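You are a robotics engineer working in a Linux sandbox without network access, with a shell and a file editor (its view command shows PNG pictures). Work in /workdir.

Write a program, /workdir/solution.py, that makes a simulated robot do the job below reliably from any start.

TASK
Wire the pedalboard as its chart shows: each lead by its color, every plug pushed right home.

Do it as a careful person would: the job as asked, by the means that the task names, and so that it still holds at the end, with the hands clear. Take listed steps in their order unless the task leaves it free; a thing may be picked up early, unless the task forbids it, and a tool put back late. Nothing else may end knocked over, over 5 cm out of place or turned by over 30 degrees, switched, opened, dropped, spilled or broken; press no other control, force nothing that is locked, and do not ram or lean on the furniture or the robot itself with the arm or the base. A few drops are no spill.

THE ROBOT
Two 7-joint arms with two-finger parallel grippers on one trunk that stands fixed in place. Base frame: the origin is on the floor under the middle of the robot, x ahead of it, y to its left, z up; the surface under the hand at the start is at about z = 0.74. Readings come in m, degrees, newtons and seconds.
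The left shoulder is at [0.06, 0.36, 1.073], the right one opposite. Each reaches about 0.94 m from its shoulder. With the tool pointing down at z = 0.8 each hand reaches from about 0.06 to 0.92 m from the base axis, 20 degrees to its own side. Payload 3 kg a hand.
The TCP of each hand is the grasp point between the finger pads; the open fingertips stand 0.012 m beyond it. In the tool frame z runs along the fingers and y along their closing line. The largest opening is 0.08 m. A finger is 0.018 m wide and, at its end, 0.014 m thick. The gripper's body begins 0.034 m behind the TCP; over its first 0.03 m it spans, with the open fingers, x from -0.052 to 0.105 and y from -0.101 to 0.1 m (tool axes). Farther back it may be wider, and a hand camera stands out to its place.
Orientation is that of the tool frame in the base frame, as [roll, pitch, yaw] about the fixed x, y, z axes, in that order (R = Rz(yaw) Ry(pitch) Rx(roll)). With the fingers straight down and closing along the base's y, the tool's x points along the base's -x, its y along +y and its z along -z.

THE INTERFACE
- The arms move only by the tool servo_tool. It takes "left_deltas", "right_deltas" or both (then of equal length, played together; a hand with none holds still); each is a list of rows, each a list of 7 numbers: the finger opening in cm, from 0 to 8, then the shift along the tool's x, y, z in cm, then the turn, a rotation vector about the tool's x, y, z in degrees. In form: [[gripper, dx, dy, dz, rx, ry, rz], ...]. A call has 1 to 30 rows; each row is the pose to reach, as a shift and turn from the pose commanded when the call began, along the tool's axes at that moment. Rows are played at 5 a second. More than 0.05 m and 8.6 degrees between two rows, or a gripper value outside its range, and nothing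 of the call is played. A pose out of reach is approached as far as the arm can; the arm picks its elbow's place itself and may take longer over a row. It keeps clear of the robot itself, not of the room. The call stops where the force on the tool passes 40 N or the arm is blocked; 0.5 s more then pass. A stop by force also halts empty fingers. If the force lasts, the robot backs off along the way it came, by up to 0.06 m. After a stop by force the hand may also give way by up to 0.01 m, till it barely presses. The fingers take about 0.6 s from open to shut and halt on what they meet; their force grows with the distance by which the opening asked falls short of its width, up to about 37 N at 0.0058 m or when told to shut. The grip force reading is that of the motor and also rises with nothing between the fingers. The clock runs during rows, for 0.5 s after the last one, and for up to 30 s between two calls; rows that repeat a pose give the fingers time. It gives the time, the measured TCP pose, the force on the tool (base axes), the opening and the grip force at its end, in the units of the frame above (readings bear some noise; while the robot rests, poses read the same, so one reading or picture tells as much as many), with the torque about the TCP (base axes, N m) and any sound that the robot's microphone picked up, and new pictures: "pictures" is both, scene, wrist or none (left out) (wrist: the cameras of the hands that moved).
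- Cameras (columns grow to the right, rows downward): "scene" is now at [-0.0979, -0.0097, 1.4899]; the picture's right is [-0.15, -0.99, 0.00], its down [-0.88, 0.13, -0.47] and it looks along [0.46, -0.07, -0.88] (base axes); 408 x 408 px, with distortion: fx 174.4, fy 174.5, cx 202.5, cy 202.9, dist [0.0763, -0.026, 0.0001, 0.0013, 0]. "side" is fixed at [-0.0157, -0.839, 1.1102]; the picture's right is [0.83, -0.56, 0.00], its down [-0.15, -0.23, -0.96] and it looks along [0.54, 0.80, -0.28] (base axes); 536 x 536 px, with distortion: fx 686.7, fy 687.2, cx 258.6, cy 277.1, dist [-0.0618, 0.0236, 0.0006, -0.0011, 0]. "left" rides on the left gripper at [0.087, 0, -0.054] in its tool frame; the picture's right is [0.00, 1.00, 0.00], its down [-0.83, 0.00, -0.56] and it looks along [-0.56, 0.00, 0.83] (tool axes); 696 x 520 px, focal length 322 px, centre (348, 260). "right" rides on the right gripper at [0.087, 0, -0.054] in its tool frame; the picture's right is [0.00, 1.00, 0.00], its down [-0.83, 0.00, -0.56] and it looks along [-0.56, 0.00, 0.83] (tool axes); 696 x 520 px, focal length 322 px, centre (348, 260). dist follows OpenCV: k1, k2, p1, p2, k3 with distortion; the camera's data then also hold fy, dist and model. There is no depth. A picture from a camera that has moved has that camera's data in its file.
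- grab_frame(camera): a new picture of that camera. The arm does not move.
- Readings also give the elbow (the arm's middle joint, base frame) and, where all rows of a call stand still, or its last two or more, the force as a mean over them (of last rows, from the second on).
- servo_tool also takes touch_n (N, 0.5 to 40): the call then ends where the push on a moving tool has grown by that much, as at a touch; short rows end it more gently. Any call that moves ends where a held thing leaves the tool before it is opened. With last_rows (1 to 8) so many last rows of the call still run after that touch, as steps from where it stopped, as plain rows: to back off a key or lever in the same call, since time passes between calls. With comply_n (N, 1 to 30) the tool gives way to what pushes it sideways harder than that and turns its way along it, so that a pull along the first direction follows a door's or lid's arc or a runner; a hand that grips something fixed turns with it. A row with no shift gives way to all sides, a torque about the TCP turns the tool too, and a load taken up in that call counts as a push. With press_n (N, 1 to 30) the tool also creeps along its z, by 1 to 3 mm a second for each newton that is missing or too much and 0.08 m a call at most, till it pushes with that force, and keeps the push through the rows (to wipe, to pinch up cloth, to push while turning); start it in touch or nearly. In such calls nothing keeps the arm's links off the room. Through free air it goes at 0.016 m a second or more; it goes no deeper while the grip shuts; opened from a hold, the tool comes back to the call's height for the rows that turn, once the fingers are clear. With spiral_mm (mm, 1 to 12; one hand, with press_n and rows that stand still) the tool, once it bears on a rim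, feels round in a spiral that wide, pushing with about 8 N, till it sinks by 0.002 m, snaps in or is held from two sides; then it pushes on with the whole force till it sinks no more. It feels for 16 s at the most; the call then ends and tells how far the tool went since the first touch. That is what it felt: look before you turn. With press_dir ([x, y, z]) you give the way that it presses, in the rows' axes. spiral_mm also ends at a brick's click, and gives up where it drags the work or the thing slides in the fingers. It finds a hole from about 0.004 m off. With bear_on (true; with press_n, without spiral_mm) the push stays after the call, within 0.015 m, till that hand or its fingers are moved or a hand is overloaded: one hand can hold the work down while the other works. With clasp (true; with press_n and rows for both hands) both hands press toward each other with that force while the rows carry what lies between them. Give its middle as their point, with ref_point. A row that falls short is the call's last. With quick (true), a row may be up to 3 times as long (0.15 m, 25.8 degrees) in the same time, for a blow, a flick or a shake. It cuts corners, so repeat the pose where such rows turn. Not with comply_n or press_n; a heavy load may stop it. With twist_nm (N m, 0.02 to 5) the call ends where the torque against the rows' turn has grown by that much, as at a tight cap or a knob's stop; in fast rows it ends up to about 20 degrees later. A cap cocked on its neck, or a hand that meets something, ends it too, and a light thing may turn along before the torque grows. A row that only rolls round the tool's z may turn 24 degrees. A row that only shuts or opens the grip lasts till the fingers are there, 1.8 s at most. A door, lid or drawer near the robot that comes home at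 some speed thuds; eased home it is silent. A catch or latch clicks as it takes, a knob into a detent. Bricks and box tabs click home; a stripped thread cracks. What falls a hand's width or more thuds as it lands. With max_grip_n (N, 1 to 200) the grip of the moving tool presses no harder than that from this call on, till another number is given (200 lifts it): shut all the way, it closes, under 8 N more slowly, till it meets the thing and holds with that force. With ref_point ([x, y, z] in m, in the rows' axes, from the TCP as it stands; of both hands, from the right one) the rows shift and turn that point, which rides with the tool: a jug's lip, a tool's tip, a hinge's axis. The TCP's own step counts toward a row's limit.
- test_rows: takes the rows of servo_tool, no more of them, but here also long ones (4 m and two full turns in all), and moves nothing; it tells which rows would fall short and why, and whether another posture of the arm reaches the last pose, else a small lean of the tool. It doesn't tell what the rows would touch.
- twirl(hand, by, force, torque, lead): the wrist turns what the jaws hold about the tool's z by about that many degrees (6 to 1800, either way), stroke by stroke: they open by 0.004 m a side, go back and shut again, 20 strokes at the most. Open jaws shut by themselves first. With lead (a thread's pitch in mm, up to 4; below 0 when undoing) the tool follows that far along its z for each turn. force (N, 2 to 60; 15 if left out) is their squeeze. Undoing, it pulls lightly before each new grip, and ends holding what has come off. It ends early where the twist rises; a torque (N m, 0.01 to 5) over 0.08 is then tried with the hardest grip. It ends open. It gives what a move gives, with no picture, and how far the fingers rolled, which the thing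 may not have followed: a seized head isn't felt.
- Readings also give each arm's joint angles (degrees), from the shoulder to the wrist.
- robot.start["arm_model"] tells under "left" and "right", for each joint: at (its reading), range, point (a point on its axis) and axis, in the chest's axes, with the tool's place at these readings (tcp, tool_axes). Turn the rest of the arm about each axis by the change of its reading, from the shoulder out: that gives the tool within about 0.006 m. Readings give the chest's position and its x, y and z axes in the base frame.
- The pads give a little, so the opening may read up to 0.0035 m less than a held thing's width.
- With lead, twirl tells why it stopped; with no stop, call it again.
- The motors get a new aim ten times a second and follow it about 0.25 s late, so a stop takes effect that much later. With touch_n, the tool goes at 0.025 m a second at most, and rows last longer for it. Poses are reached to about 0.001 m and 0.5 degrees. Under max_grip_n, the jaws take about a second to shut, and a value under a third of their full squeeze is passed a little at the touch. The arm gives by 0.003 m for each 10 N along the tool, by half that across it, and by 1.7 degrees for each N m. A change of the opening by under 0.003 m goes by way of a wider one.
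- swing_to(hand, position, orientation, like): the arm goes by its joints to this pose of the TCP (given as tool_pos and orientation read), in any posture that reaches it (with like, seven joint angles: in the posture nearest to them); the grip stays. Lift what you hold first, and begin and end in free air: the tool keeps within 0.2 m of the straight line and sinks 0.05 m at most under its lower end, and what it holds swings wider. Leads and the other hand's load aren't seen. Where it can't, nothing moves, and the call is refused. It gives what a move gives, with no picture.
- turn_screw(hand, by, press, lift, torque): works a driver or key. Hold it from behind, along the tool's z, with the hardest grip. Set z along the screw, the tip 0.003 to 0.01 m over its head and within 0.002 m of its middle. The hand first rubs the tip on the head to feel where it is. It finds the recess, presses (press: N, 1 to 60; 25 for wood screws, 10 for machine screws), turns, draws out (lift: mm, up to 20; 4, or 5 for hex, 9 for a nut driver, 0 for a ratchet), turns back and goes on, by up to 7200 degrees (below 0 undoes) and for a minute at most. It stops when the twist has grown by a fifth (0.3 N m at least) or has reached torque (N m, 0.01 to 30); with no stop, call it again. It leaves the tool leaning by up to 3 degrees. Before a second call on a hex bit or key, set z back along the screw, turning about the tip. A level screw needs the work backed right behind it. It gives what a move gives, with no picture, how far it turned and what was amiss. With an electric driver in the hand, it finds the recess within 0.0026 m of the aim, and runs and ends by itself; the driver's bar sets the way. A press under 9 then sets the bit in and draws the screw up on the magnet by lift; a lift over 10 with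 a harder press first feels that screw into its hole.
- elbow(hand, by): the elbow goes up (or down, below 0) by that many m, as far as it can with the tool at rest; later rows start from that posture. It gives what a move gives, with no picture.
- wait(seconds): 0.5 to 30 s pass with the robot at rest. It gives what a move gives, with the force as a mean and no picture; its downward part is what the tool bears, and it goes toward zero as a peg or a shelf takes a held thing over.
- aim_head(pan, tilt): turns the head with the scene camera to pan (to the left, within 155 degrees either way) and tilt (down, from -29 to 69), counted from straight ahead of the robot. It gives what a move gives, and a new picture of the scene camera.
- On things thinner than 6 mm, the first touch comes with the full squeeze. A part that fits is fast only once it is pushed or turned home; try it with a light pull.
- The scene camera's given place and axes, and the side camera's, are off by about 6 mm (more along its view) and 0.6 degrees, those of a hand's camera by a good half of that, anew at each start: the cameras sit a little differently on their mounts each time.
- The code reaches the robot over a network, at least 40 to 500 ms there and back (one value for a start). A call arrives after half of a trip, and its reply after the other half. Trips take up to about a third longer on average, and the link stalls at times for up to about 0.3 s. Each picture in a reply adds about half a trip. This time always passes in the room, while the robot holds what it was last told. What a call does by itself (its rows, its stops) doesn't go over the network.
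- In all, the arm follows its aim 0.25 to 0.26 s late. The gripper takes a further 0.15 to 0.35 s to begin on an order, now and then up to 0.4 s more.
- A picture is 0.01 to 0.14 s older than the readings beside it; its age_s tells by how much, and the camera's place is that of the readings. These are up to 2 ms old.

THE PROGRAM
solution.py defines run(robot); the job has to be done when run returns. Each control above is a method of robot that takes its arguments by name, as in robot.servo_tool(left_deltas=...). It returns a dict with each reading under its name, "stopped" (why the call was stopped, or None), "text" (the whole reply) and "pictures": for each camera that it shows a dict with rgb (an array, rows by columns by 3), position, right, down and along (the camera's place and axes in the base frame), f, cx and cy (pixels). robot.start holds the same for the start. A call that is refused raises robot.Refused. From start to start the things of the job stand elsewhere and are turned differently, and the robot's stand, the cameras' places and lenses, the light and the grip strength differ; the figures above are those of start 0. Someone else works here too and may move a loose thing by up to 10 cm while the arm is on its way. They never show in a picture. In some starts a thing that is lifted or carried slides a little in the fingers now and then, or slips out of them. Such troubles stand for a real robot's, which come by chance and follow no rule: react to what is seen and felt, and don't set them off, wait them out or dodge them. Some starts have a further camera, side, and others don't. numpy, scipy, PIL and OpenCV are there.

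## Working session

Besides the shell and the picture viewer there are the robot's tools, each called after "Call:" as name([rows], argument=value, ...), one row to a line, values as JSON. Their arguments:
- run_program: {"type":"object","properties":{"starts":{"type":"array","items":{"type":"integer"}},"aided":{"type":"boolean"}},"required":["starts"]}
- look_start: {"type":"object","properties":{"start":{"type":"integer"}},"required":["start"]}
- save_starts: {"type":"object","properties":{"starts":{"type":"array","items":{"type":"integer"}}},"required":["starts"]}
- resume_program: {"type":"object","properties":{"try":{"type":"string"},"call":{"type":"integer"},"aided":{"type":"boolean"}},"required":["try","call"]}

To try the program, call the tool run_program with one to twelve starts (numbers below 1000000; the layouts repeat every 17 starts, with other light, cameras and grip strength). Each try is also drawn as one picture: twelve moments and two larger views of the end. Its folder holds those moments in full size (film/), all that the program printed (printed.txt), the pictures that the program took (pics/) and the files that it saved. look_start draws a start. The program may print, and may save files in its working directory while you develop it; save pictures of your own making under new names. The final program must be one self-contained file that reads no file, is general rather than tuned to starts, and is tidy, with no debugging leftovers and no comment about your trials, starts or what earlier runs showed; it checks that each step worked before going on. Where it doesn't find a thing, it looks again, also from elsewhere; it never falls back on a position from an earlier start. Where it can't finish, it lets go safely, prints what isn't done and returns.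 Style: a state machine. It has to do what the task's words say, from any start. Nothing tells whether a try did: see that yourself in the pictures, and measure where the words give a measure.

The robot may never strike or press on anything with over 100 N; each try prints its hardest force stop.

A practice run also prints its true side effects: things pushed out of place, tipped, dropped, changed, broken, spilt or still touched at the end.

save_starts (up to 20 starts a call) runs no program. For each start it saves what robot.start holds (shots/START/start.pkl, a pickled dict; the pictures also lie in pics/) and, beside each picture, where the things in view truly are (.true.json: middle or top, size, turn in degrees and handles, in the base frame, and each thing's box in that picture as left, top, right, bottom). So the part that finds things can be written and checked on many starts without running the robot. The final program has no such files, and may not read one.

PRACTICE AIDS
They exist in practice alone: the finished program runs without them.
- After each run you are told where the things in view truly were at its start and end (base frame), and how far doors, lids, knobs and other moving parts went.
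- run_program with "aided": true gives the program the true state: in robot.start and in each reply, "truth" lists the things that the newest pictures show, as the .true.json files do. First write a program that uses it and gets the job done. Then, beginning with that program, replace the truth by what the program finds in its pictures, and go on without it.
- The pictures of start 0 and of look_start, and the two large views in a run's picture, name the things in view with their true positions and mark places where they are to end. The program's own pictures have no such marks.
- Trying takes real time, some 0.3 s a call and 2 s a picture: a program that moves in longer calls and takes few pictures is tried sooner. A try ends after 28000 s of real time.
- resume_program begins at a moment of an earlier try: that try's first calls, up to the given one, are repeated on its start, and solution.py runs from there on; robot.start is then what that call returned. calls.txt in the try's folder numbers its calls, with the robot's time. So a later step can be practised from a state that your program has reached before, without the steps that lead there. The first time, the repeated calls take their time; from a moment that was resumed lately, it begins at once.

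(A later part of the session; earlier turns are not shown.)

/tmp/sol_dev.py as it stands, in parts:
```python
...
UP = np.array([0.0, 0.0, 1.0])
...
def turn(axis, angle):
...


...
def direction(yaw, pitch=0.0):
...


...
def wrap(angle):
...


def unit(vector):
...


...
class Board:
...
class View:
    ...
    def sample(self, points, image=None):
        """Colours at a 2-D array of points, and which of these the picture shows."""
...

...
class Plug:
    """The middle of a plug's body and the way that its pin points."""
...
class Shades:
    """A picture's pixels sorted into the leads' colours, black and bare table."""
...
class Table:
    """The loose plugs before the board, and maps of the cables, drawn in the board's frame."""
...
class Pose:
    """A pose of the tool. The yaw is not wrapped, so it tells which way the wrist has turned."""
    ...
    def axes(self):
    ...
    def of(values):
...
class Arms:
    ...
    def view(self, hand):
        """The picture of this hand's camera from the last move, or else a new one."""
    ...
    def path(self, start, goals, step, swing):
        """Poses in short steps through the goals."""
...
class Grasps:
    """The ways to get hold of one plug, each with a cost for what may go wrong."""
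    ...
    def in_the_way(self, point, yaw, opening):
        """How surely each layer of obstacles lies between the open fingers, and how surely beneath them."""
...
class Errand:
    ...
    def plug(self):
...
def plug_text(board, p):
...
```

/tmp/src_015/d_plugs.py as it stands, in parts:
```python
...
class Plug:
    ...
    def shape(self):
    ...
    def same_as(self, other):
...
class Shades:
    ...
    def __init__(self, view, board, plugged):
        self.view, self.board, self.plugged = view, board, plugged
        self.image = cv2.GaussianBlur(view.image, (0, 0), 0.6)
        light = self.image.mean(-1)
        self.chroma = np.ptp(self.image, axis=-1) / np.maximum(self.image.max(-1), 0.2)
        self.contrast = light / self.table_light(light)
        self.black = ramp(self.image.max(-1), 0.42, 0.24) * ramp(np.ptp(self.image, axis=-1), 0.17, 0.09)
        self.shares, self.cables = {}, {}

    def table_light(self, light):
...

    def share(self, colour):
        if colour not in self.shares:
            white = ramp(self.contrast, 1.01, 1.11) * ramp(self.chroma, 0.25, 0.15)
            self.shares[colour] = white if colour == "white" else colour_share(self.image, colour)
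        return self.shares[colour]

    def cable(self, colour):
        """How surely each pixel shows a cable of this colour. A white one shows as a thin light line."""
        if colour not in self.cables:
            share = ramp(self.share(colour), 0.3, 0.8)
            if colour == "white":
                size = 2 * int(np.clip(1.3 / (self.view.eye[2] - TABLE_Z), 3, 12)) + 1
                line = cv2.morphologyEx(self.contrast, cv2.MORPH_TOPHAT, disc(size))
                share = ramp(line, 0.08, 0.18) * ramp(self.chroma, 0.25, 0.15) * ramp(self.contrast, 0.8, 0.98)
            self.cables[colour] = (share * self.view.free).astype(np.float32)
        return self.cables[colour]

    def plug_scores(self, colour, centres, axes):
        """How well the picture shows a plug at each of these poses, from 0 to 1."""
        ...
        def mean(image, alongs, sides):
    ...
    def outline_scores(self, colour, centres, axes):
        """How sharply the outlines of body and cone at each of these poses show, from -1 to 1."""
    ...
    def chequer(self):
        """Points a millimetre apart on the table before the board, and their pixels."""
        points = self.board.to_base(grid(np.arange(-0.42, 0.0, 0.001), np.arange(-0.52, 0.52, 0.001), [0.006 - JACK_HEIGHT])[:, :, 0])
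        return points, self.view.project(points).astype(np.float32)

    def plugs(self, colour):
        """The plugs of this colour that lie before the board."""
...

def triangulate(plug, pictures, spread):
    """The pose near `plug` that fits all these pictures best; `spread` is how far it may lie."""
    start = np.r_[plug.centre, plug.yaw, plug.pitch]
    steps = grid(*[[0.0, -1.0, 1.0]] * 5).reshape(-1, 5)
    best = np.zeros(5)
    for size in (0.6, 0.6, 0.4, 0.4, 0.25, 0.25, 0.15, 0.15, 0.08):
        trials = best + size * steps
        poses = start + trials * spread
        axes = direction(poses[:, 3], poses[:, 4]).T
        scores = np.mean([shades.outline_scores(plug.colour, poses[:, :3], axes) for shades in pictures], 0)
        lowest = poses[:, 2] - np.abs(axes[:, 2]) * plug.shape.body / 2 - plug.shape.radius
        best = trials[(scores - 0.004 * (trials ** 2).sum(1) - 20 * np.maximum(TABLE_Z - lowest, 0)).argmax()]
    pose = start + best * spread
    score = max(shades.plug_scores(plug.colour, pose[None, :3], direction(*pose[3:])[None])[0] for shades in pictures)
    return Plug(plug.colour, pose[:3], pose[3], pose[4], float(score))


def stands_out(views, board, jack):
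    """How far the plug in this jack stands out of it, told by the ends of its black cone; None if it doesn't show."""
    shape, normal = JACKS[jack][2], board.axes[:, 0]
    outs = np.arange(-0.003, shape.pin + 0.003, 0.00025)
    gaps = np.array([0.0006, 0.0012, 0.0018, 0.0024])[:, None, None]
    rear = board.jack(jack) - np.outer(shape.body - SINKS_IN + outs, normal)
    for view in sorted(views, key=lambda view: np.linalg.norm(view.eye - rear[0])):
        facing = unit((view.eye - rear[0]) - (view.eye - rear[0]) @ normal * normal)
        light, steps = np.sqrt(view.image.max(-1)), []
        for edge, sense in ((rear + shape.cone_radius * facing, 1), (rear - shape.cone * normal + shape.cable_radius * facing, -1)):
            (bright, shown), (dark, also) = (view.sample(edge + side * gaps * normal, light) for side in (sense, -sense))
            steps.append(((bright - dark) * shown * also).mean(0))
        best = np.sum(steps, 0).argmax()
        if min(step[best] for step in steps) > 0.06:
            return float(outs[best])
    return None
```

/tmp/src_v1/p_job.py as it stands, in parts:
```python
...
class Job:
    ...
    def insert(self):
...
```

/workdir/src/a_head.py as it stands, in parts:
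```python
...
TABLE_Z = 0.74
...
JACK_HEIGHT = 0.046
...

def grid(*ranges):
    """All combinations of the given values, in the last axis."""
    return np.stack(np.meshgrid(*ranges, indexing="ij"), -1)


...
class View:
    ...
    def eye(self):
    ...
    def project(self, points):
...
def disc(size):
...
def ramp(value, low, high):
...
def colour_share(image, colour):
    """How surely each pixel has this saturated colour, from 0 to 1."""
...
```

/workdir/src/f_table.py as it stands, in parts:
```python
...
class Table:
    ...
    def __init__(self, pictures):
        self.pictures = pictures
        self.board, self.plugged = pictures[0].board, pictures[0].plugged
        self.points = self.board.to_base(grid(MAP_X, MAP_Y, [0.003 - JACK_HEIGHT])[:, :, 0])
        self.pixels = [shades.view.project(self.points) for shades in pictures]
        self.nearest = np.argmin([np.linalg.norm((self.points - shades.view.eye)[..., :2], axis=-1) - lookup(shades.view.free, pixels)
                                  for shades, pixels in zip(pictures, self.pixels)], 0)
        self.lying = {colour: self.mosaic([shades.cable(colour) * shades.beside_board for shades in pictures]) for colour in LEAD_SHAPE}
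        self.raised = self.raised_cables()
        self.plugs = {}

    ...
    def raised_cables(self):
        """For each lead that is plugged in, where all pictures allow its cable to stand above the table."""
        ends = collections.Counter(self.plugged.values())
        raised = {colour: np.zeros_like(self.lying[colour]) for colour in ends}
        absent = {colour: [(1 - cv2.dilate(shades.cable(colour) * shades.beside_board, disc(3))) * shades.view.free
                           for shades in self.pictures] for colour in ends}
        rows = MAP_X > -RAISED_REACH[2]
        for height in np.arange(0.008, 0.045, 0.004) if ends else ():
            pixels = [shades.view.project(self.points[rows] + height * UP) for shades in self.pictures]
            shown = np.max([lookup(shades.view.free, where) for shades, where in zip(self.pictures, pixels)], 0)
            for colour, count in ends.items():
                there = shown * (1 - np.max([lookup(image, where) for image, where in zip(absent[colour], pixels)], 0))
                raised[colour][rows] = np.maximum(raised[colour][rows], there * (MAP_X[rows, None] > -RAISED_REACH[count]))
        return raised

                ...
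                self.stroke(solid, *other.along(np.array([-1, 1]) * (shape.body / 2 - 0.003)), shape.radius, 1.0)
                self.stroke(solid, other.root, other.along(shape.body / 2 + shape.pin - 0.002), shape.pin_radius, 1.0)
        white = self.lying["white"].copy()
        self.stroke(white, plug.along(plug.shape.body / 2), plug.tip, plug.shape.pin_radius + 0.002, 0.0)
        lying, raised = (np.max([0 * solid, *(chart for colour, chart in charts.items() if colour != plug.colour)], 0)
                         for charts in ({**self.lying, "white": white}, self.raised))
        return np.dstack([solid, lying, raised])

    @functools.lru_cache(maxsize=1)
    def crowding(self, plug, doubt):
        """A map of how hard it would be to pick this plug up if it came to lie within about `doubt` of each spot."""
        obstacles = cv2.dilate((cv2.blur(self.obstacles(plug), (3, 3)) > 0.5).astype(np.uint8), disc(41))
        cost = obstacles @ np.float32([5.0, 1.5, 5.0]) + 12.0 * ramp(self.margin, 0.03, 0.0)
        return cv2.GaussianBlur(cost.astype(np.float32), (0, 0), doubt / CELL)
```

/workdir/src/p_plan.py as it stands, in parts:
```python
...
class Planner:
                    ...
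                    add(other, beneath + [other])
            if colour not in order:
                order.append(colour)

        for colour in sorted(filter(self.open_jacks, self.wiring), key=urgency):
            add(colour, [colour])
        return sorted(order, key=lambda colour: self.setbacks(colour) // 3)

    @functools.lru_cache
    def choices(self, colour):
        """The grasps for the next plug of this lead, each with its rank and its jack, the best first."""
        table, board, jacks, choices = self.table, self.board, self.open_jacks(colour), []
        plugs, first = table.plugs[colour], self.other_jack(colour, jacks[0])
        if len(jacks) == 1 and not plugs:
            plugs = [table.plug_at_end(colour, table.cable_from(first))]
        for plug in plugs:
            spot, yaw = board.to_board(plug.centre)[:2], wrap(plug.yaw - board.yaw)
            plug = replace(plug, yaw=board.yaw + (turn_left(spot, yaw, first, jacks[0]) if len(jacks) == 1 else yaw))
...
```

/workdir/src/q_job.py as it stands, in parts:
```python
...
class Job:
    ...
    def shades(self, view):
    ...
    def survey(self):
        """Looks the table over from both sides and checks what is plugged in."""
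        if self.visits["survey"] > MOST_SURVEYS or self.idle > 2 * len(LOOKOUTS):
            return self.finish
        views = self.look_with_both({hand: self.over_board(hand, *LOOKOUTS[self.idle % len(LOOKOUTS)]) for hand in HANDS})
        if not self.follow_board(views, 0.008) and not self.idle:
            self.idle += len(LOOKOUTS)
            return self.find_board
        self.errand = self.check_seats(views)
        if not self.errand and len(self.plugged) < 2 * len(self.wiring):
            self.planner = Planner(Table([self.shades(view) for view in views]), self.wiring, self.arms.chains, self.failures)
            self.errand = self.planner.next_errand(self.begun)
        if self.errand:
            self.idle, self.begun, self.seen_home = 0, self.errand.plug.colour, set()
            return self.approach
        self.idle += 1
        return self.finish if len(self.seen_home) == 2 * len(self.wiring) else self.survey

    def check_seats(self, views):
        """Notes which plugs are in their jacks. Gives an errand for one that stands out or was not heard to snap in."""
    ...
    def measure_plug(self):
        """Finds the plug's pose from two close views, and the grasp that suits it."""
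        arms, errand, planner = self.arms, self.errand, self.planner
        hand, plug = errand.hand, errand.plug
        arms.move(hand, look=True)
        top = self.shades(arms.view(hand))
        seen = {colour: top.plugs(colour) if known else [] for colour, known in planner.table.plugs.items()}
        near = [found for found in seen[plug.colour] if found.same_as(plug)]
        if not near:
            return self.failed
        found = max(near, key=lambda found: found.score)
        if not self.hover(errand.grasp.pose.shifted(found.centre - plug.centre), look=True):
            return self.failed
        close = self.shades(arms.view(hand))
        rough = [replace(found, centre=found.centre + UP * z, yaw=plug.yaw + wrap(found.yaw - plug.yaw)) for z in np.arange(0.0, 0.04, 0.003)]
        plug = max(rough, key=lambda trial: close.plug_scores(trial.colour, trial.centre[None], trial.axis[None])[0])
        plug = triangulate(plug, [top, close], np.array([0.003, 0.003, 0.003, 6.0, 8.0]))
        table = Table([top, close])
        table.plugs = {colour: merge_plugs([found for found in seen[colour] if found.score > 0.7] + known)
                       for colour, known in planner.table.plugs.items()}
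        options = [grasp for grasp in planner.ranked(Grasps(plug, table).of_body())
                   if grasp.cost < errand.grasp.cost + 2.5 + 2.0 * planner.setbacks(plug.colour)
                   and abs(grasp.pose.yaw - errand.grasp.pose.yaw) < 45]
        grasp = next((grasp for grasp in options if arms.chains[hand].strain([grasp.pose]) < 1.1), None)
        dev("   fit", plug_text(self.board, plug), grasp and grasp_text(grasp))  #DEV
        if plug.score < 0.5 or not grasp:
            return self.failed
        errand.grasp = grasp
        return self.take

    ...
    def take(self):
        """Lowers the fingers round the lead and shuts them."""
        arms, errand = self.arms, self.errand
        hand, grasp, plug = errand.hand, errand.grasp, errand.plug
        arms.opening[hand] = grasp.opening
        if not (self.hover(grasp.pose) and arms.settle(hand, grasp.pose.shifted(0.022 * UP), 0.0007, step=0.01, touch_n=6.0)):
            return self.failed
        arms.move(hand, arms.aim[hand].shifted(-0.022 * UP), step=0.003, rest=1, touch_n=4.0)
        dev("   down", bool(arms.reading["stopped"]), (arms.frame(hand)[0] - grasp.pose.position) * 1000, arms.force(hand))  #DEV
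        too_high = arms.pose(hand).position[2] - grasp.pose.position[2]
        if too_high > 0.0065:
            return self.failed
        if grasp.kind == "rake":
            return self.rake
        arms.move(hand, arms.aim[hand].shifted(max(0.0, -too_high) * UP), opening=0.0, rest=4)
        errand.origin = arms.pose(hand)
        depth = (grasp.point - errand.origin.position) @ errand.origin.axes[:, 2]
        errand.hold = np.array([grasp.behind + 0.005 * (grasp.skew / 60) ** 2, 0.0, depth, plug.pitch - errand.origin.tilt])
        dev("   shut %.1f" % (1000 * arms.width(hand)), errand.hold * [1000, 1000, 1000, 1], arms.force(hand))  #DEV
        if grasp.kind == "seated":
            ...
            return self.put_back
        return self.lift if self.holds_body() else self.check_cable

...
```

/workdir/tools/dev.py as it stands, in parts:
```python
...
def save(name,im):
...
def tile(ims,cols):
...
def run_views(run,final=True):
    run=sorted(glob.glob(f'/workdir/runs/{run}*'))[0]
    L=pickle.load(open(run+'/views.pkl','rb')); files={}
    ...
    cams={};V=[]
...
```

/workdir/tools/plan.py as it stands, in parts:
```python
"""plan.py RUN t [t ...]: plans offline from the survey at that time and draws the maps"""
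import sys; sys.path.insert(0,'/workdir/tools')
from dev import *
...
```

```bash
cd /workdir && python3 - <<'EOF'
def sub(path, old, new):
    s=open(path).read()
    assert s.count(old)==1, (path, old, s.count(old))
    open(path,'w').write(s.replace(old,new))
p='src/a_head.py'
sub(p,'''def grid(*ranges):''','''def remembered(method):
    """Keeps a method's results for as long as its object lives."""
    @functools.wraps(method)
    def recall(self, *arguments):
        results, key = self.__dict__.setdefault("results", {}), (method.__name__, *arguments)
        if key not in results:
            results[key] = method(self, *arguments)
        return results[key]
    return recall


def grid(*ranges):''')
p='src/f_table.py'
sub(p,'    @functools.lru_cache\n    def course','    @remembered\n    def course')
sub(p,'    @functools.lru_cache(maxsize=1)\n    def crowding','    @remembered\n    def crowding')
sub(p,'[0.003 - JACK_HEIGHT])[:, :, 0])\n','[0.003 - JACK_HEIGHT])[:, :, 0]).astype(np.float32)\n')
sub(p,'self.pixels = [shades.view.project(self.points) for shades in pictures]','self.pixels = [shades.view.project(self.points).astype(np.float32) for shades in pictures]')
sub(p,'for shades, pixels in zip(pictures, self.pixels)], 0)\n        self.lying','for shades, pixels in zip(pictures, self.pixels)], 0).astype(np.uint8)\n        self.lying')
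p='src/p_plan.py'
sub(p,'    @functools.lru_cache\n    def choices','    @remembered\n    def choices')
p='src/d_plugs.py'
sub(p,'        self.shares, self.cables = {}, {}\n','')
sub(p,'''    def share(self, colour):
        if colour not in self.shares:
            white = ramp(self.contrast, 1.01, 1.11) * ramp(self.chroma, 0.25, 0.15)
            self.shares[colour] = white if colour == "white" else colour_share(self.image, colour)
        return self.shares[colour]

    def cable(self, colour):
        """How surely each pixel shows a cable of this colour. A white one shows as a thin light line."""
        if colour not in self.cables:
            share = ramp(self.share(colour), 0.3, 0.8)
            if colour == "white":
                size = 2 * int(np.clip(1.3 / (self.view.eye[2] - TABLE_Z), 3, 12)) + 1
                line = cv2.morphologyEx(self.contrast, cv2.MORPH_TOPHAT, disc(size))
                share = ramp(line, 0.08, 0.18) * ramp(self.chroma, 0.25, 0.15) * ramp(self.contrast, 0.8, 0.98)
            self.cables[colour] = (share * self.view.free).astype(np.float32)
        return self.cables[colour]
''','''    @remembered
    def share(self, colour):
        if colour == "white":
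            return ramp(self.contrast, 1.01, 1.11) * ramp(self.chroma, 0.25, 0.15)
        return colour_share(self.image, colour)

    def cable(self, colour):
        """How surely each pixel shows a cable of this colour beside the board. A white one shows as a thin light line."""
        if colour != "white":
            return ramp(self.share(colour), 0.3, 0.8) * self.beside_board
        size = 2 * int(np.clip(1.3 / (self.view.eye[2] - TABLE_Z), 3, 12)) + 1
        line = cv2.morphologyEx(self.contrast, cv2.MORPH_TOPHAT, disc(size))
        return ramp(line, 0.08, 0.18) * ramp(self.chroma, 0.25, 0.15) * ramp(self.contrast, 0.8, 0.98) * self.beside_board
''')
sub(p,'return points, self.view.project(points).astype(np.float32)','return points.astype(np.float32), self.view.project(points).astype(np.float32)')
p='src/f_table.py'
sub(p,'[shades.cable(colour) * shades.beside_board for shades in pictures]','[shades.cable(colour) for shades in pictures]')
sub(p,'cv2.dilate(shades.cable(colour) * shades.beside_board, disc(3))','cv2.dilate(shades.cable(colour), disc(3))')
p='src/q_job.py'
sub(p,'        self.errand = self.check_seats(views)\n','        self.planner, self.errand = None, self.check_seats(views)\n')
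EOF
sed -i 's/^for i in range(4):/for i in range(4):\n    table=pl=None/' /tmp/mem.py; python3 /tmp/mem.py; grep -n "lru_cache\|cached_property" src/*.py
```

```text
import (91, 91)
loaded (263, 301)
(267, 301) (268, 301) (269, 301)
(269, 301) (269, 301) (269, 301)
(273, 301) (277, 305) (279, 305)
(322, 344) (345, 373) (356, 373)
src/d_plugs.py:129:    @functools.cached_property
src/d_plugs.py:152:    @functools.cached_property
src/f_table.py:51:    @functools.cached_property
src/n_grasps.py:13:@functools.lru_cache
```

```bash
cd /workdir && awk '/== approach t=633/,/== survey t=8[45]/' runs/016_start29/log.txt | grep -E "push|spiral|hold|jacks|shut|down|seats" | cut -c1-170; cat > /tmp/jk.py <<'EOF'
import sys; sys.path.insert(0,'/workdir/tools')
from dev import *
run,jack,t0,t1=sys.argv[1],int(sys.argv[2]),float(sys.argv[3]),float(sys.argv[4])
cams,V=run_views(run); ims=[]
for v in V:
    if t0<=v.time<=t1:
        b=Board(*v.extra['board']); c=b.jack(jack)-0.012*b.axes[:,0]; u=v.project(c); d=np.linalg.norm(c-v.eye)
        if not(20<u[0]<676 and 20<u[1]<500) or d>0.3: continue
        r=int(0.045/d*322); im=np.pad(np.clip(255*(v.image/1.3)**.7,0,255).astype(np.uint8),((300,300),(300,300),(0,0)))[int(u[1])+300-r:int(u[1])+300+r,int(u[0])+300-r:int(u[0])+300+r]
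        im=np.ascontiguousarray(cv2.resize(im,(330,330),interpolation=cv2.INTER_CUBIC)[::-1,::-1]); cv2.putText(im,'%s %s %d'%(v.hand[0],v.tag,v.time),(3,14),0,0.5,(255,255,0),1); ims.append(im)
save('a',tile(ims[:12],4))
EOF
python3 /tmp/jk.py 016_start29 8 660 860
```

```text
   down False [-0.9  0.4 -0.3] [0.1 0.  1.2]
   shut 12.9 [ 2.   0.   8.5 -4.2] [-0.1  0.1  0.7]
   hold [ 3.6 -0.   8.1 -2.8] 0.98
   jacks [[6, 8]] 0.06 [-0.2 -0.1 -0. ] -0.11
   hold [ 3.7  0.1  8.1 -2.4] 0.98
   push 8.0 [17.6  0.3 -0.3] [-3.6 -0.1 -0.5]  False
== push_home t=688
   push 30.0 [27.8 -0.3 -1.7] [-22.7   6.2   3.6]  False
   push 30.0 [30.5 -0.2 -2.5] [-24.8   7.2   3.1]  False
   jacks [[0, 1, 2, 3], [12, 13]] 0.16 [ 0.3 -0.  -0. ] 0.22
   seats {9: 1.8, 5: 1.0, 10: None, 11: -0.2, 4: -0.2, 8: 2.8}
   down True [-1.1 -1.4 11.5] [-1.5  2.   1.4]
   jacks [[0, 1, 2, 3], [12, 13]] 0.22 [-0.1  0.  -0.1] -0.02
   seats {9: 2.3, 5: 1.3, 10: 0.3, 11: -0.2, 4: -0.2, 8: 2.5}
   down False [-0.4 -0.4  1. ] [0.7 1.5 1.5]
   shut 10.3 [ 3.   0.   4.6 -4. ] [-1.   2.4  0.6]
== push_home t=758
   push 30.0 [ 8.4 -0.2  0. ] [-18.8  -1.8   4.8]  False
   push 30.0 [10.9 -0.  -1. ] [-22.3  -1.7   1.2]  False
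   push 30.0 [13.3  0.  -1.4] [-24.2  -4.1   4.2]  False
   jacks [[0, 1, 2, 3], [12, 13]] 0.19 [-0.   0.2 -0.1] -0.04
   seats {9: 0.8, 5: 0.8, 10: 0.5, 11: -0.2, 4: -0.5, 8: 2.8}
   down False [ 0.1  0.3 -1.7] [-0.5  0.3 -0.4]
   shut 12.5 [ 3.   0.   5.  -3.7] [-0.1 -0.9  0.2]
== push_home t=796
   push 30.0 [28.8  0.2 -1.5] [-19.3  -4.6   5.8]  False
   push 30.0 [30.   0.1 -2. ] [-23.6  -5.1   6.1]  False
   jacks [[0, 1, 2, 3], [12, 13]] 0.16 [-0.1 -0.1 -0. ] 0.04
   seats {9: 0.8, 5: 0.8, 10: 0.3, 11: -0.5, 4: -0.2, 8: 2.5}
   down False [0.5 0.8 1.2] [ 1.   0.3 -0.5]
   shut 12.8 [ 3.   0.   5.2 -4.1] [-0.2 -1.  -0. ]
== push_home t=830
   push 30.0 [29.4  0.1 -0.9] [-17.   -3.    5.4]  False
   push 30.0 [30.2 -0.1 -1.8] [-21.4  -3.    6.2]  False
   push 30.0 [31.7  0.1 -2.2] [-24.6  -3.8   6.7]  False
```

View /workdir/view/a.png

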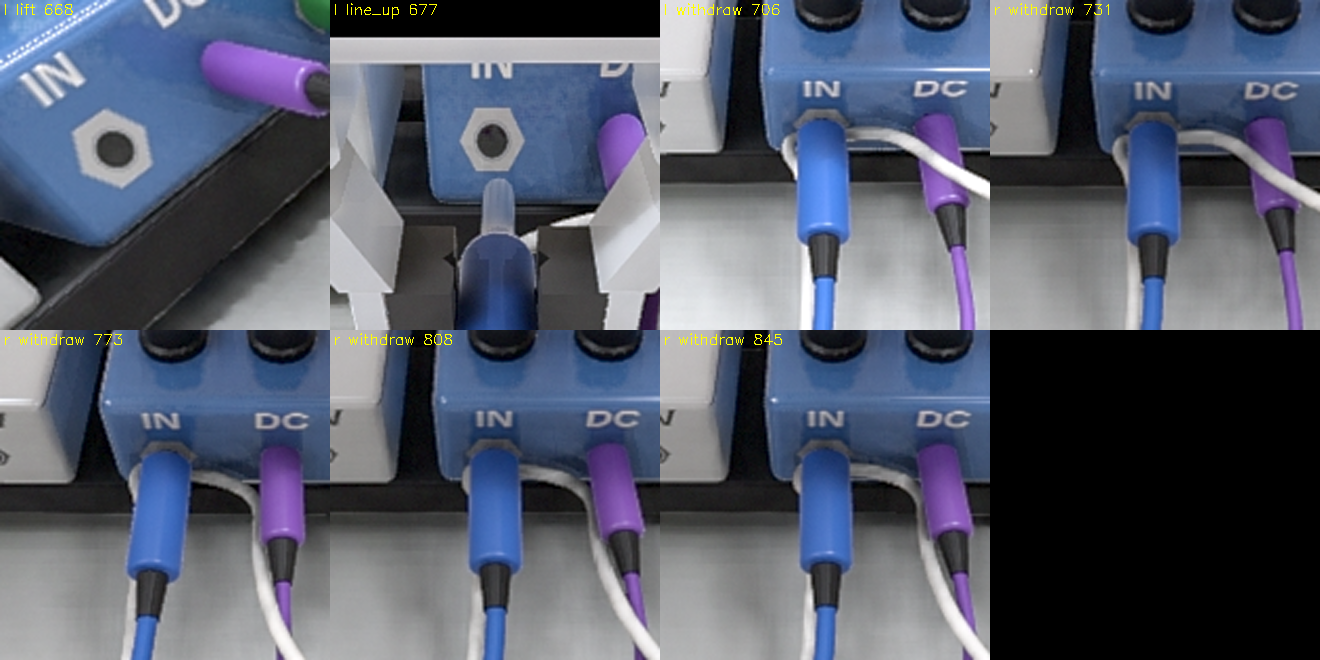

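```bash
cd /workdir && python3 tools/show.py 016_start29 545l,548r,630l,632r,645l,652l,668l,677l,712r 3 0.75
```

```text
[('l', 'withdraw', 545), ('r', 'survey', 554), ('l', 'survey', 633), ('r', 'survey', 633), ('l', 'measure_plug', 645), ('l', 'measure_plug', 649), ('l', 'lift', 668), ('l', 'line_up', 677), ('r', 'survey', 715)]
```

View /workdir/view/a.png

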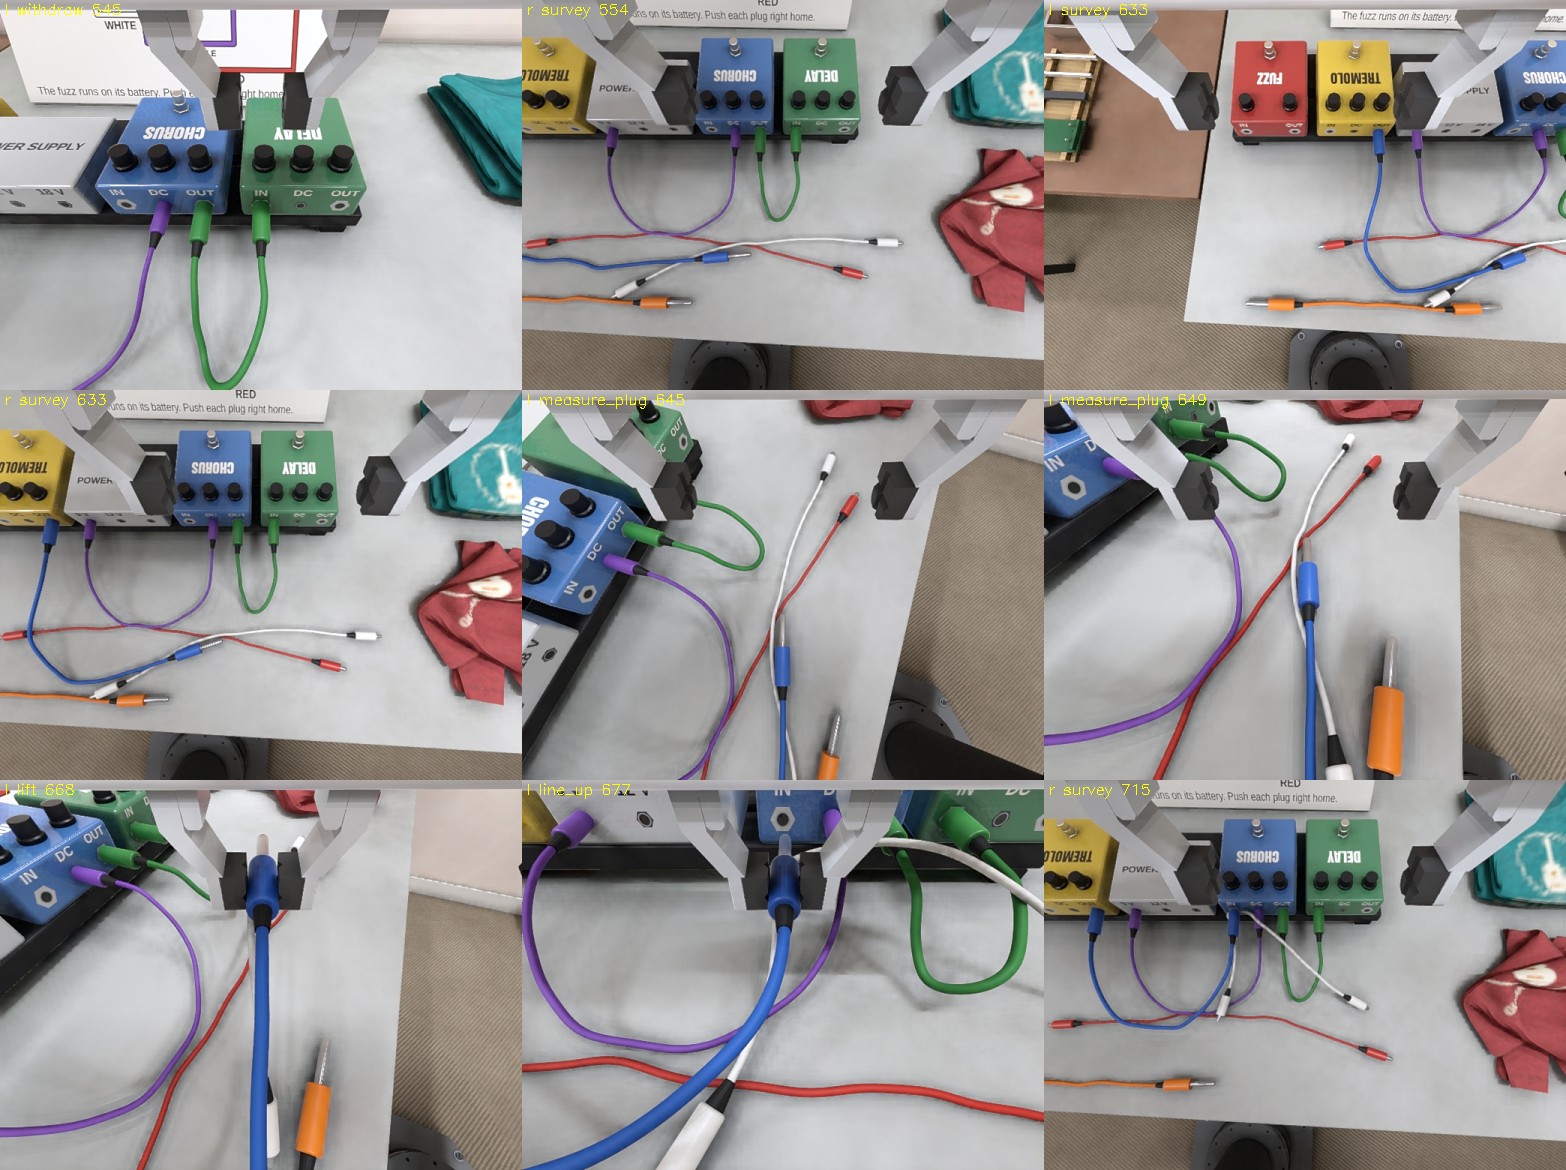

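```bash
cd /workdir && cat > /tmp/z17.py <<'EOF'
import sys,re; sys.path.insert(0,'/workdir/tools')
from dev import *
ims=[]
for d in sorted(glob.glob('/workdir/runs/01[56]*')):
    run=d.split('/')[-1]
    try: cams,V=run_views(run+'')
    except Exception as e: continue
    if run.endswith('start1') or run.endswith('start2') or run.endswith('start3'): pass
    for i,v in enumerate(V):
        if v.tag=='lift' and v.opening>0.0075 and v.extra['grasp'][0]=='body' and V[i-1].tag=='measure_plug':
            g=v.extra['grasp']; p=v.extra['plug']; plug=Plug(v.extra['colour'],np.array(p[:3]),p[3],p[4]); b=Board(*v.extra['board'])
            top,close=V[i-2],V[i-1]
            t=Table([Shades(x,b,v.extra['plugged']) for x in (top,close)]); G=Grasps(plug,t)
            pose=Pose.of(np.array(g[1:7])); pt=pose.position+pose.axes[:,2]*0.008
            be,un=G.in_the_way(pt,pose.yaw,g[7])
            if be[1]<0.3: continue
            pts=plug.centre+grid(np.arange(0.035,-0.045,-0.0005),np.arange(0.03,-0.03,-0.0005),[0.])[:,:,0]@turn('z',plug.yaw).T
            a=np.clip(255*(top.sample(pts)[0]/1.3)**.7,0,255).astype(np.uint8)
            def crop(v):
                u=v.project(v.tcp+v.axes@[0.015,0,0.008]).astype(int)
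                return cv2.resize(np.clip(255*(v.image/1.3)**.7,0,255).astype(np.uint8)[u[1]-130:u[1]+110,u[0]-90:u[0]+90][::-1,::-1],(120,160),interpolation=cv2.INTER_AREA)
            im=np.hstack([a,crop(v),crop(V[i+1]) if V[i+1].tag=='line_up' else 0*a])
            cv2.putText(im,'%s %d %s b%.1f z%.0f w%.1f'%(run[1:3]+'_'+run[9:],v.time,plug.colour[:3],be[1],1000*(g[3]-.74),1000*v.opening),(2,12),0,0.45,(255,0,255),1); ims.append(im)
print(len(ims)); save('a',tile(ims,4))
EOF
sed -i "s|run=sorted(glob.glob(f'/workdir/runs/{run}\*'))\[0\]|run=sorted(glob.glob(f'/workdir/runs/{run}*'),key=len)[0]|" tools/dev.py; python3 /tmp/z17.py
```

```text
22
```

View /workdir/view/a.png

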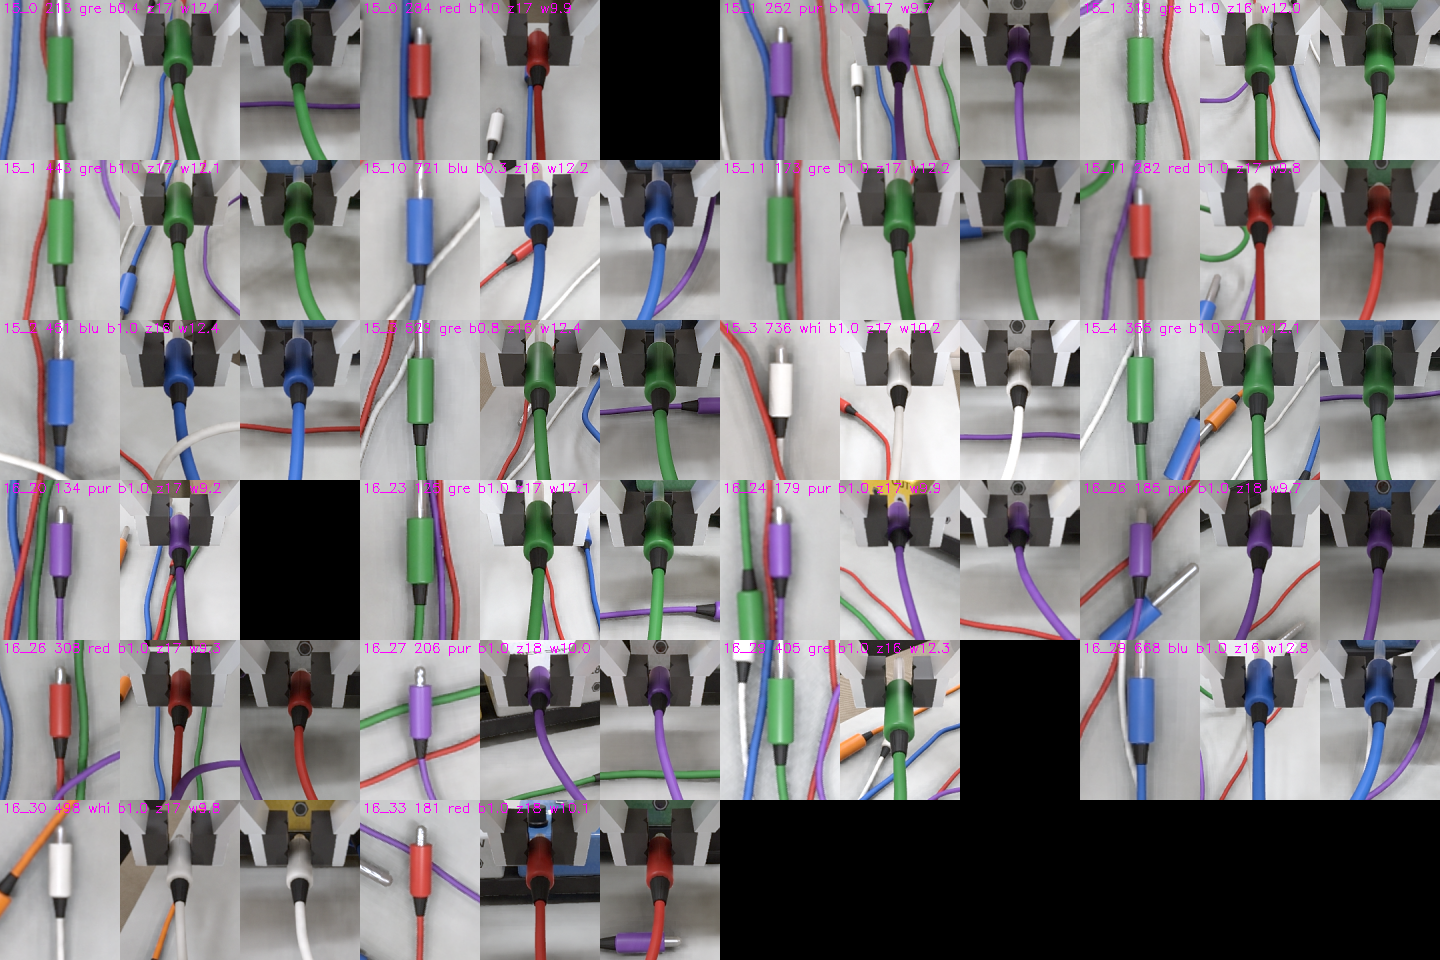

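```bash
cd /workdir && cat > /tmp/fit.py <<'EOF'
import sys,re; sys.path.insert(0,'/workdir/tools')
from dev import *
ims=[]
for a in sys.argv[1:]:
    run,t=a.split(':'); cams,V=run_views(run)
    i=next(i for i,v in enumerate(V) if v.time>float(t) and v.tag=='measure_plug')
    nx=V[i+2]; p=nx.extra['plug']; plug=Plug(nx.extra['colour'],np.array(p[:3]),p[3],p[4]); b=Board(*nx.extra['board'])
    print(a,plug_text(b,plug),nx.tag)
    for v in V[i:i+3]:
        c=plug.centre if v.tag=='measure_plug' else v.tcp+v.axes@[0,0,0.008]
        u=v.project(c).astype(int); k=2.4
        im=np.pad(np.clip(255*(v.image/1.45)**1.0,0,255).astype(np.uint8),((200,200),(200,200),(0,0)))[u[1]+130:u[1]+270,u[0]+150:u[0]+250]
        im=cv2.resize(im,None,fx=k,fy=k,interpolation=cv2.INTER_CUBIC)
        if v.tag=='measure_plug':
            sh=plug.shape; ax=plug.axis; n=unit(np.cross(ax,UP)); m=np.cross(ax,n); tt=np.linspace(0,2*np.pi,16)[:,None]; h=sh.body/2
            for s,r in ((h,sh.radius),(-h,sh.radius),(-h-sh.cone,sh.cable_radius)):
                for q in (v.project(plug.centre+s*ax+r*(np.cos(tt)*n+np.sin(tt)*m))-u+[50,70]+.5)*k: cv2.circle(im,(int(q[0]),int(q[1])),1,(255,0,0),-1)
        im=np.ascontiguousarray(im[::-1,::-1]); cv2.putText(im,'%s %d'%(run[4:],v.time),(2,12),0,0.45,(255,255,0),1); ims.append(im)
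save('a',tile(ims,6))
EOF
python3 /tmp/fit.py 016_start29:854 016_start29:917 016_start30:468 016_start29:1020; python3 tools/plan.py 016_start23:188 016_start23:276 >/tmp/o.txt; cat /tmp/o.txt | cut -c1-200; cp view/a.png view/b.png; python3 /tmp/fit.py 016_start29:854 016_start29:917 016_start30:468 016_start29:1020 >/dev/null
```

```text
016_start29:854 (d123 y-225 h19 yaw-100 p-4 s0.00) lift
016_start29:917 (d191 y-81 h19 yaw-133 p-3 s0.00) lift
016_start30:468 (d220 y13 h6 yaw135 p-1 s0.00) lift
016_start29:1020 (d147 y218 h6 yaw55 p-0 s0.00) lift
   order ['green', 'red', 'purple', 'blue', 'orange', 'white']
   green 10 (d194 y-86 h6 yaw115 p0 s0.99) 0.0 [body skew-64 tilt4 open75 behind-7 z14 cost3.2]
016_start23:188 1.3 1.0 0.5 ('left', 'green', 10, False, '(d194 y-86 h6 yaw-245 p0 s0.99)', '[cable skew0 tilt4 open18 behind73 z14 cost5.0]')
   place [-140.  -75.] 90.0 2.1
   order ['green', 'red', 'purple', 'blue', 'orange', 'white']
   green 10 (d205 y-101 h6 yaw122 p0 s1.00) 0.0 [body skew-34 tilt4 open44 behind-3 z14 cost1.6]
016_start23:276 0.9 0.8 0.6 ('left', 'green', 10, False, '(d205 y-101 h6 yaw-238 p0 s1.00)', '[cable skew0 tilt4 open18 behind73 z14 cost5.0]')
   place [-140.  -75.] 90.0 2.1
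```

View /workdir/view/a.png

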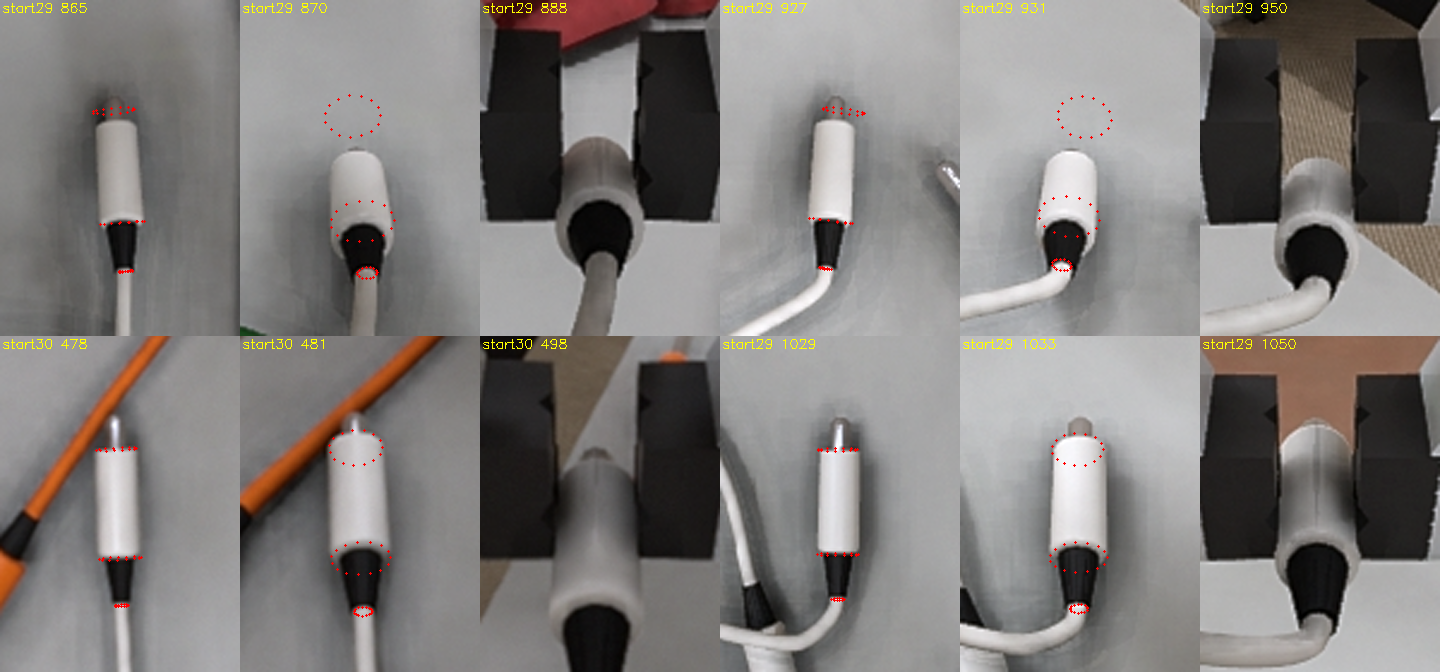

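View /workdir/view/b.png

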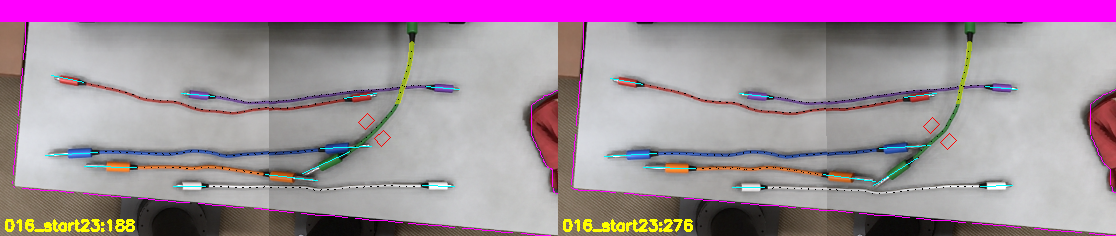

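```bash
cd /workdir && python3 - <<'EOF'
def sub(path, old, new):
    s=open(path).read()
    assert s.count(old)==1, (path, old, s.count(old))
    open(path,'w').write(s.replace(old,new))
def between(path, a, b, new):
    s=open(path).read(); i=s.index(a); j=s.index(b,i)
    open(path,'w').write(s[:i]+new+s[j:])
between('src/d_plugs.py','def triangulate(','def stands_out(','''def triangulate(plug, pictures):
    """The pose that fits all these pictures best, for a plug that was seen from above as if it lay flat."""
    def merits(poses, weight):
        centres, axes = poses[:, :3], direction(poses[:, 3], poses[:, 4]).T
        scores = [shades.outline_scores(plug.colour, centres, axes) + (weight and weight * shades.plug_scores(plug.colour, centres, axes))
                  for shades in pictures]
        lowest = centres[:, 2] - np.abs(axes[:, 2]) * plug.shape.body / 2 - plug.shape.radius
        return np.mean(scores, 0) - 20 * np.maximum(TABLE_Z - lowest, 0) - 0.001 * np.abs(poses[:, 4])

    sight = pictures[0].view.eye - plug.centre
    along, height, pitch = grid(np.arange(-0.004, 0.0041, 0.002), np.arange(0.0, 0.04, 0.002), np.arange(-42.0, 22.0, 7.0)).reshape(-1, 3).T
    poses = np.c_[plug.along(along) + np.outer(height, sight / sight[2]), 0 * pitch + plug.yaw, pitch]
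    pose = start = poses[merits(poses, 0.6).argmax()]
    spread = np.array([0.003, 0.003, 0.003, 6.0, 8.0])
    for size in (0.6, 0.6, 0.4, 0.4, 0.25, 0.25, 0.15, 0.15, 0.08):
        poses = pose + size * spread * grid(*[[0.0, -1.0, 1.0]] * 5).reshape(-1, 5)
        pose = poses[(merits(poses, 0.0) - 0.004 * (((poses - start) / spread) ** 2).sum(1)).argmax()]
    score = max(shades.plug_scores(plug.colour, pose[None, :3], direction(*pose[3:])[None])[0] for shades in pictures)
    return Plug(plug.colour, pose[:3], pose[3], pose[4], float(score))


''')
between('src/q_job.py','        rough = [replace(found','        table = Table([top, close])','''        plug = triangulate(replace(found, yaw=plug.yaw + wrap(found.yaw - plug.yaw)), [top, close])
''')
EOF
cat > /tmp/tri.py <<'EOF'
import sys,re; sys.path.insert(0,'/workdir/tools')
from dev import *
ims=[];n=0;D=[]
for d in sorted(glob.glob('/workdir/runs/01[56]*')):
    run=d.split('/')[-1]
    try: cams,V=run_views(run)
    except Exception as e: continue
    for i,v in enumerate(V[:-2]):
        if v.tag=='measure_plug' and V[i+1].tag=='measure_plug' and V[i+2].tag in('lift','check_cable'):
            nx=V[i+2]; p=nx.extra['plug']; old=Plug(nx.extra['colour'],np.array(p[:3]),p[3],p[4]); b=Board(*nx.extra['board'])
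            S=[Shades(x,b,nx.extra['plugged']) for x in V[i:i+2]]
            c=[f for f in S[0].plugs(old.colour) if f.same_as(old)]
            if not c: continue
            f=max(c,key=lambda f:f.score); new=triangulate(replace(f,yaw=old.yaw+wrap(f.yaw-old.yaw)),S); n+=1
            dd=np.r_[1000*(new.centre-old.centre),new.yaw-old.yaw,new.pitch-old.pitch]; D.append(dd)
            if np.linalg.norm(dd[:3])>1.8 or abs(dd[4])>7:
                print(run[4:],round(v.time),old.colour,plug_text(b,old),plug_text(b,new))
                for x in V[i:i+2]:
                    u=x.project(new.centre).astype(int); k=2
                    im=np.pad(np.clip(255*(x.image/1.45),0,255).astype(np.uint8),((200,200),(200,200),(0,0)))[u[1]+140:u[1]+265,u[0]+160:u[0]+240]
                    im=cv2.resize(im,None,fx=k,fy=k,interpolation=cv2.INTER_CUBIC)
                    for plug,col in((old,(255,0,0)),(new,(0,255,255))):
                        sh=plug.shape; ax=plug.axis; nn=unit(np.cross(ax,UP)); m=np.cross(ax,nn); tt=np.linspace(0,2*np.pi,16)[:,None]; h=sh.body/2
                        for s,r in ((h,sh.radius),(-h,sh.radius),(-h-sh.cone,sh.cable_radius)):
                            for q in (x.project(plug.centre+s*ax+r*(np.cos(tt)*nn+np.sin(tt)*m))-u+[40,60]+.5)*k: cv2.circle(im,(int(q[0]),int(q[1])),1,col,-1)
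                    im=np.ascontiguousarray(im[::-1,::-1]); cv2.putText(im,'%s %d'%(run[4:],x.time),(2,12),0,0.45,(255,255,0),1); ims.append(im)
print(n,np.median(np.abs(D),0)); save('a',tile(ims[:30],10))
EOF
python3 /tmp/tri.py
```

```text
start1 427 green (d152 y-71 h10 yaw89 p-2 s0.00) (d152 y-72 h8 yaw89 p-8 s0.91)
start5 839 orange (d226 y122 h8 yaw-147 p-6 s0.00) (d224 y123 h10 yaw-147 p-9 s0.99)
start8 412 orange (d217 y106 h9 yaw-139 p-7 s0.00) (d216 y107 h10 yaw-138 p-11 s1.00)
start29 865 white (d123 y-225 h19 yaw-100 p-4 s0.00) (d123 y-223 h11 yaw-102 p-25 s1.00)
start29 928 white (d191 y-81 h19 yaw-133 p-3 s0.00) (d188 y-80 h11 yaw-130 p-23 s0.84)
180 [0.  0.1 0.1 0.1 0.3]
```

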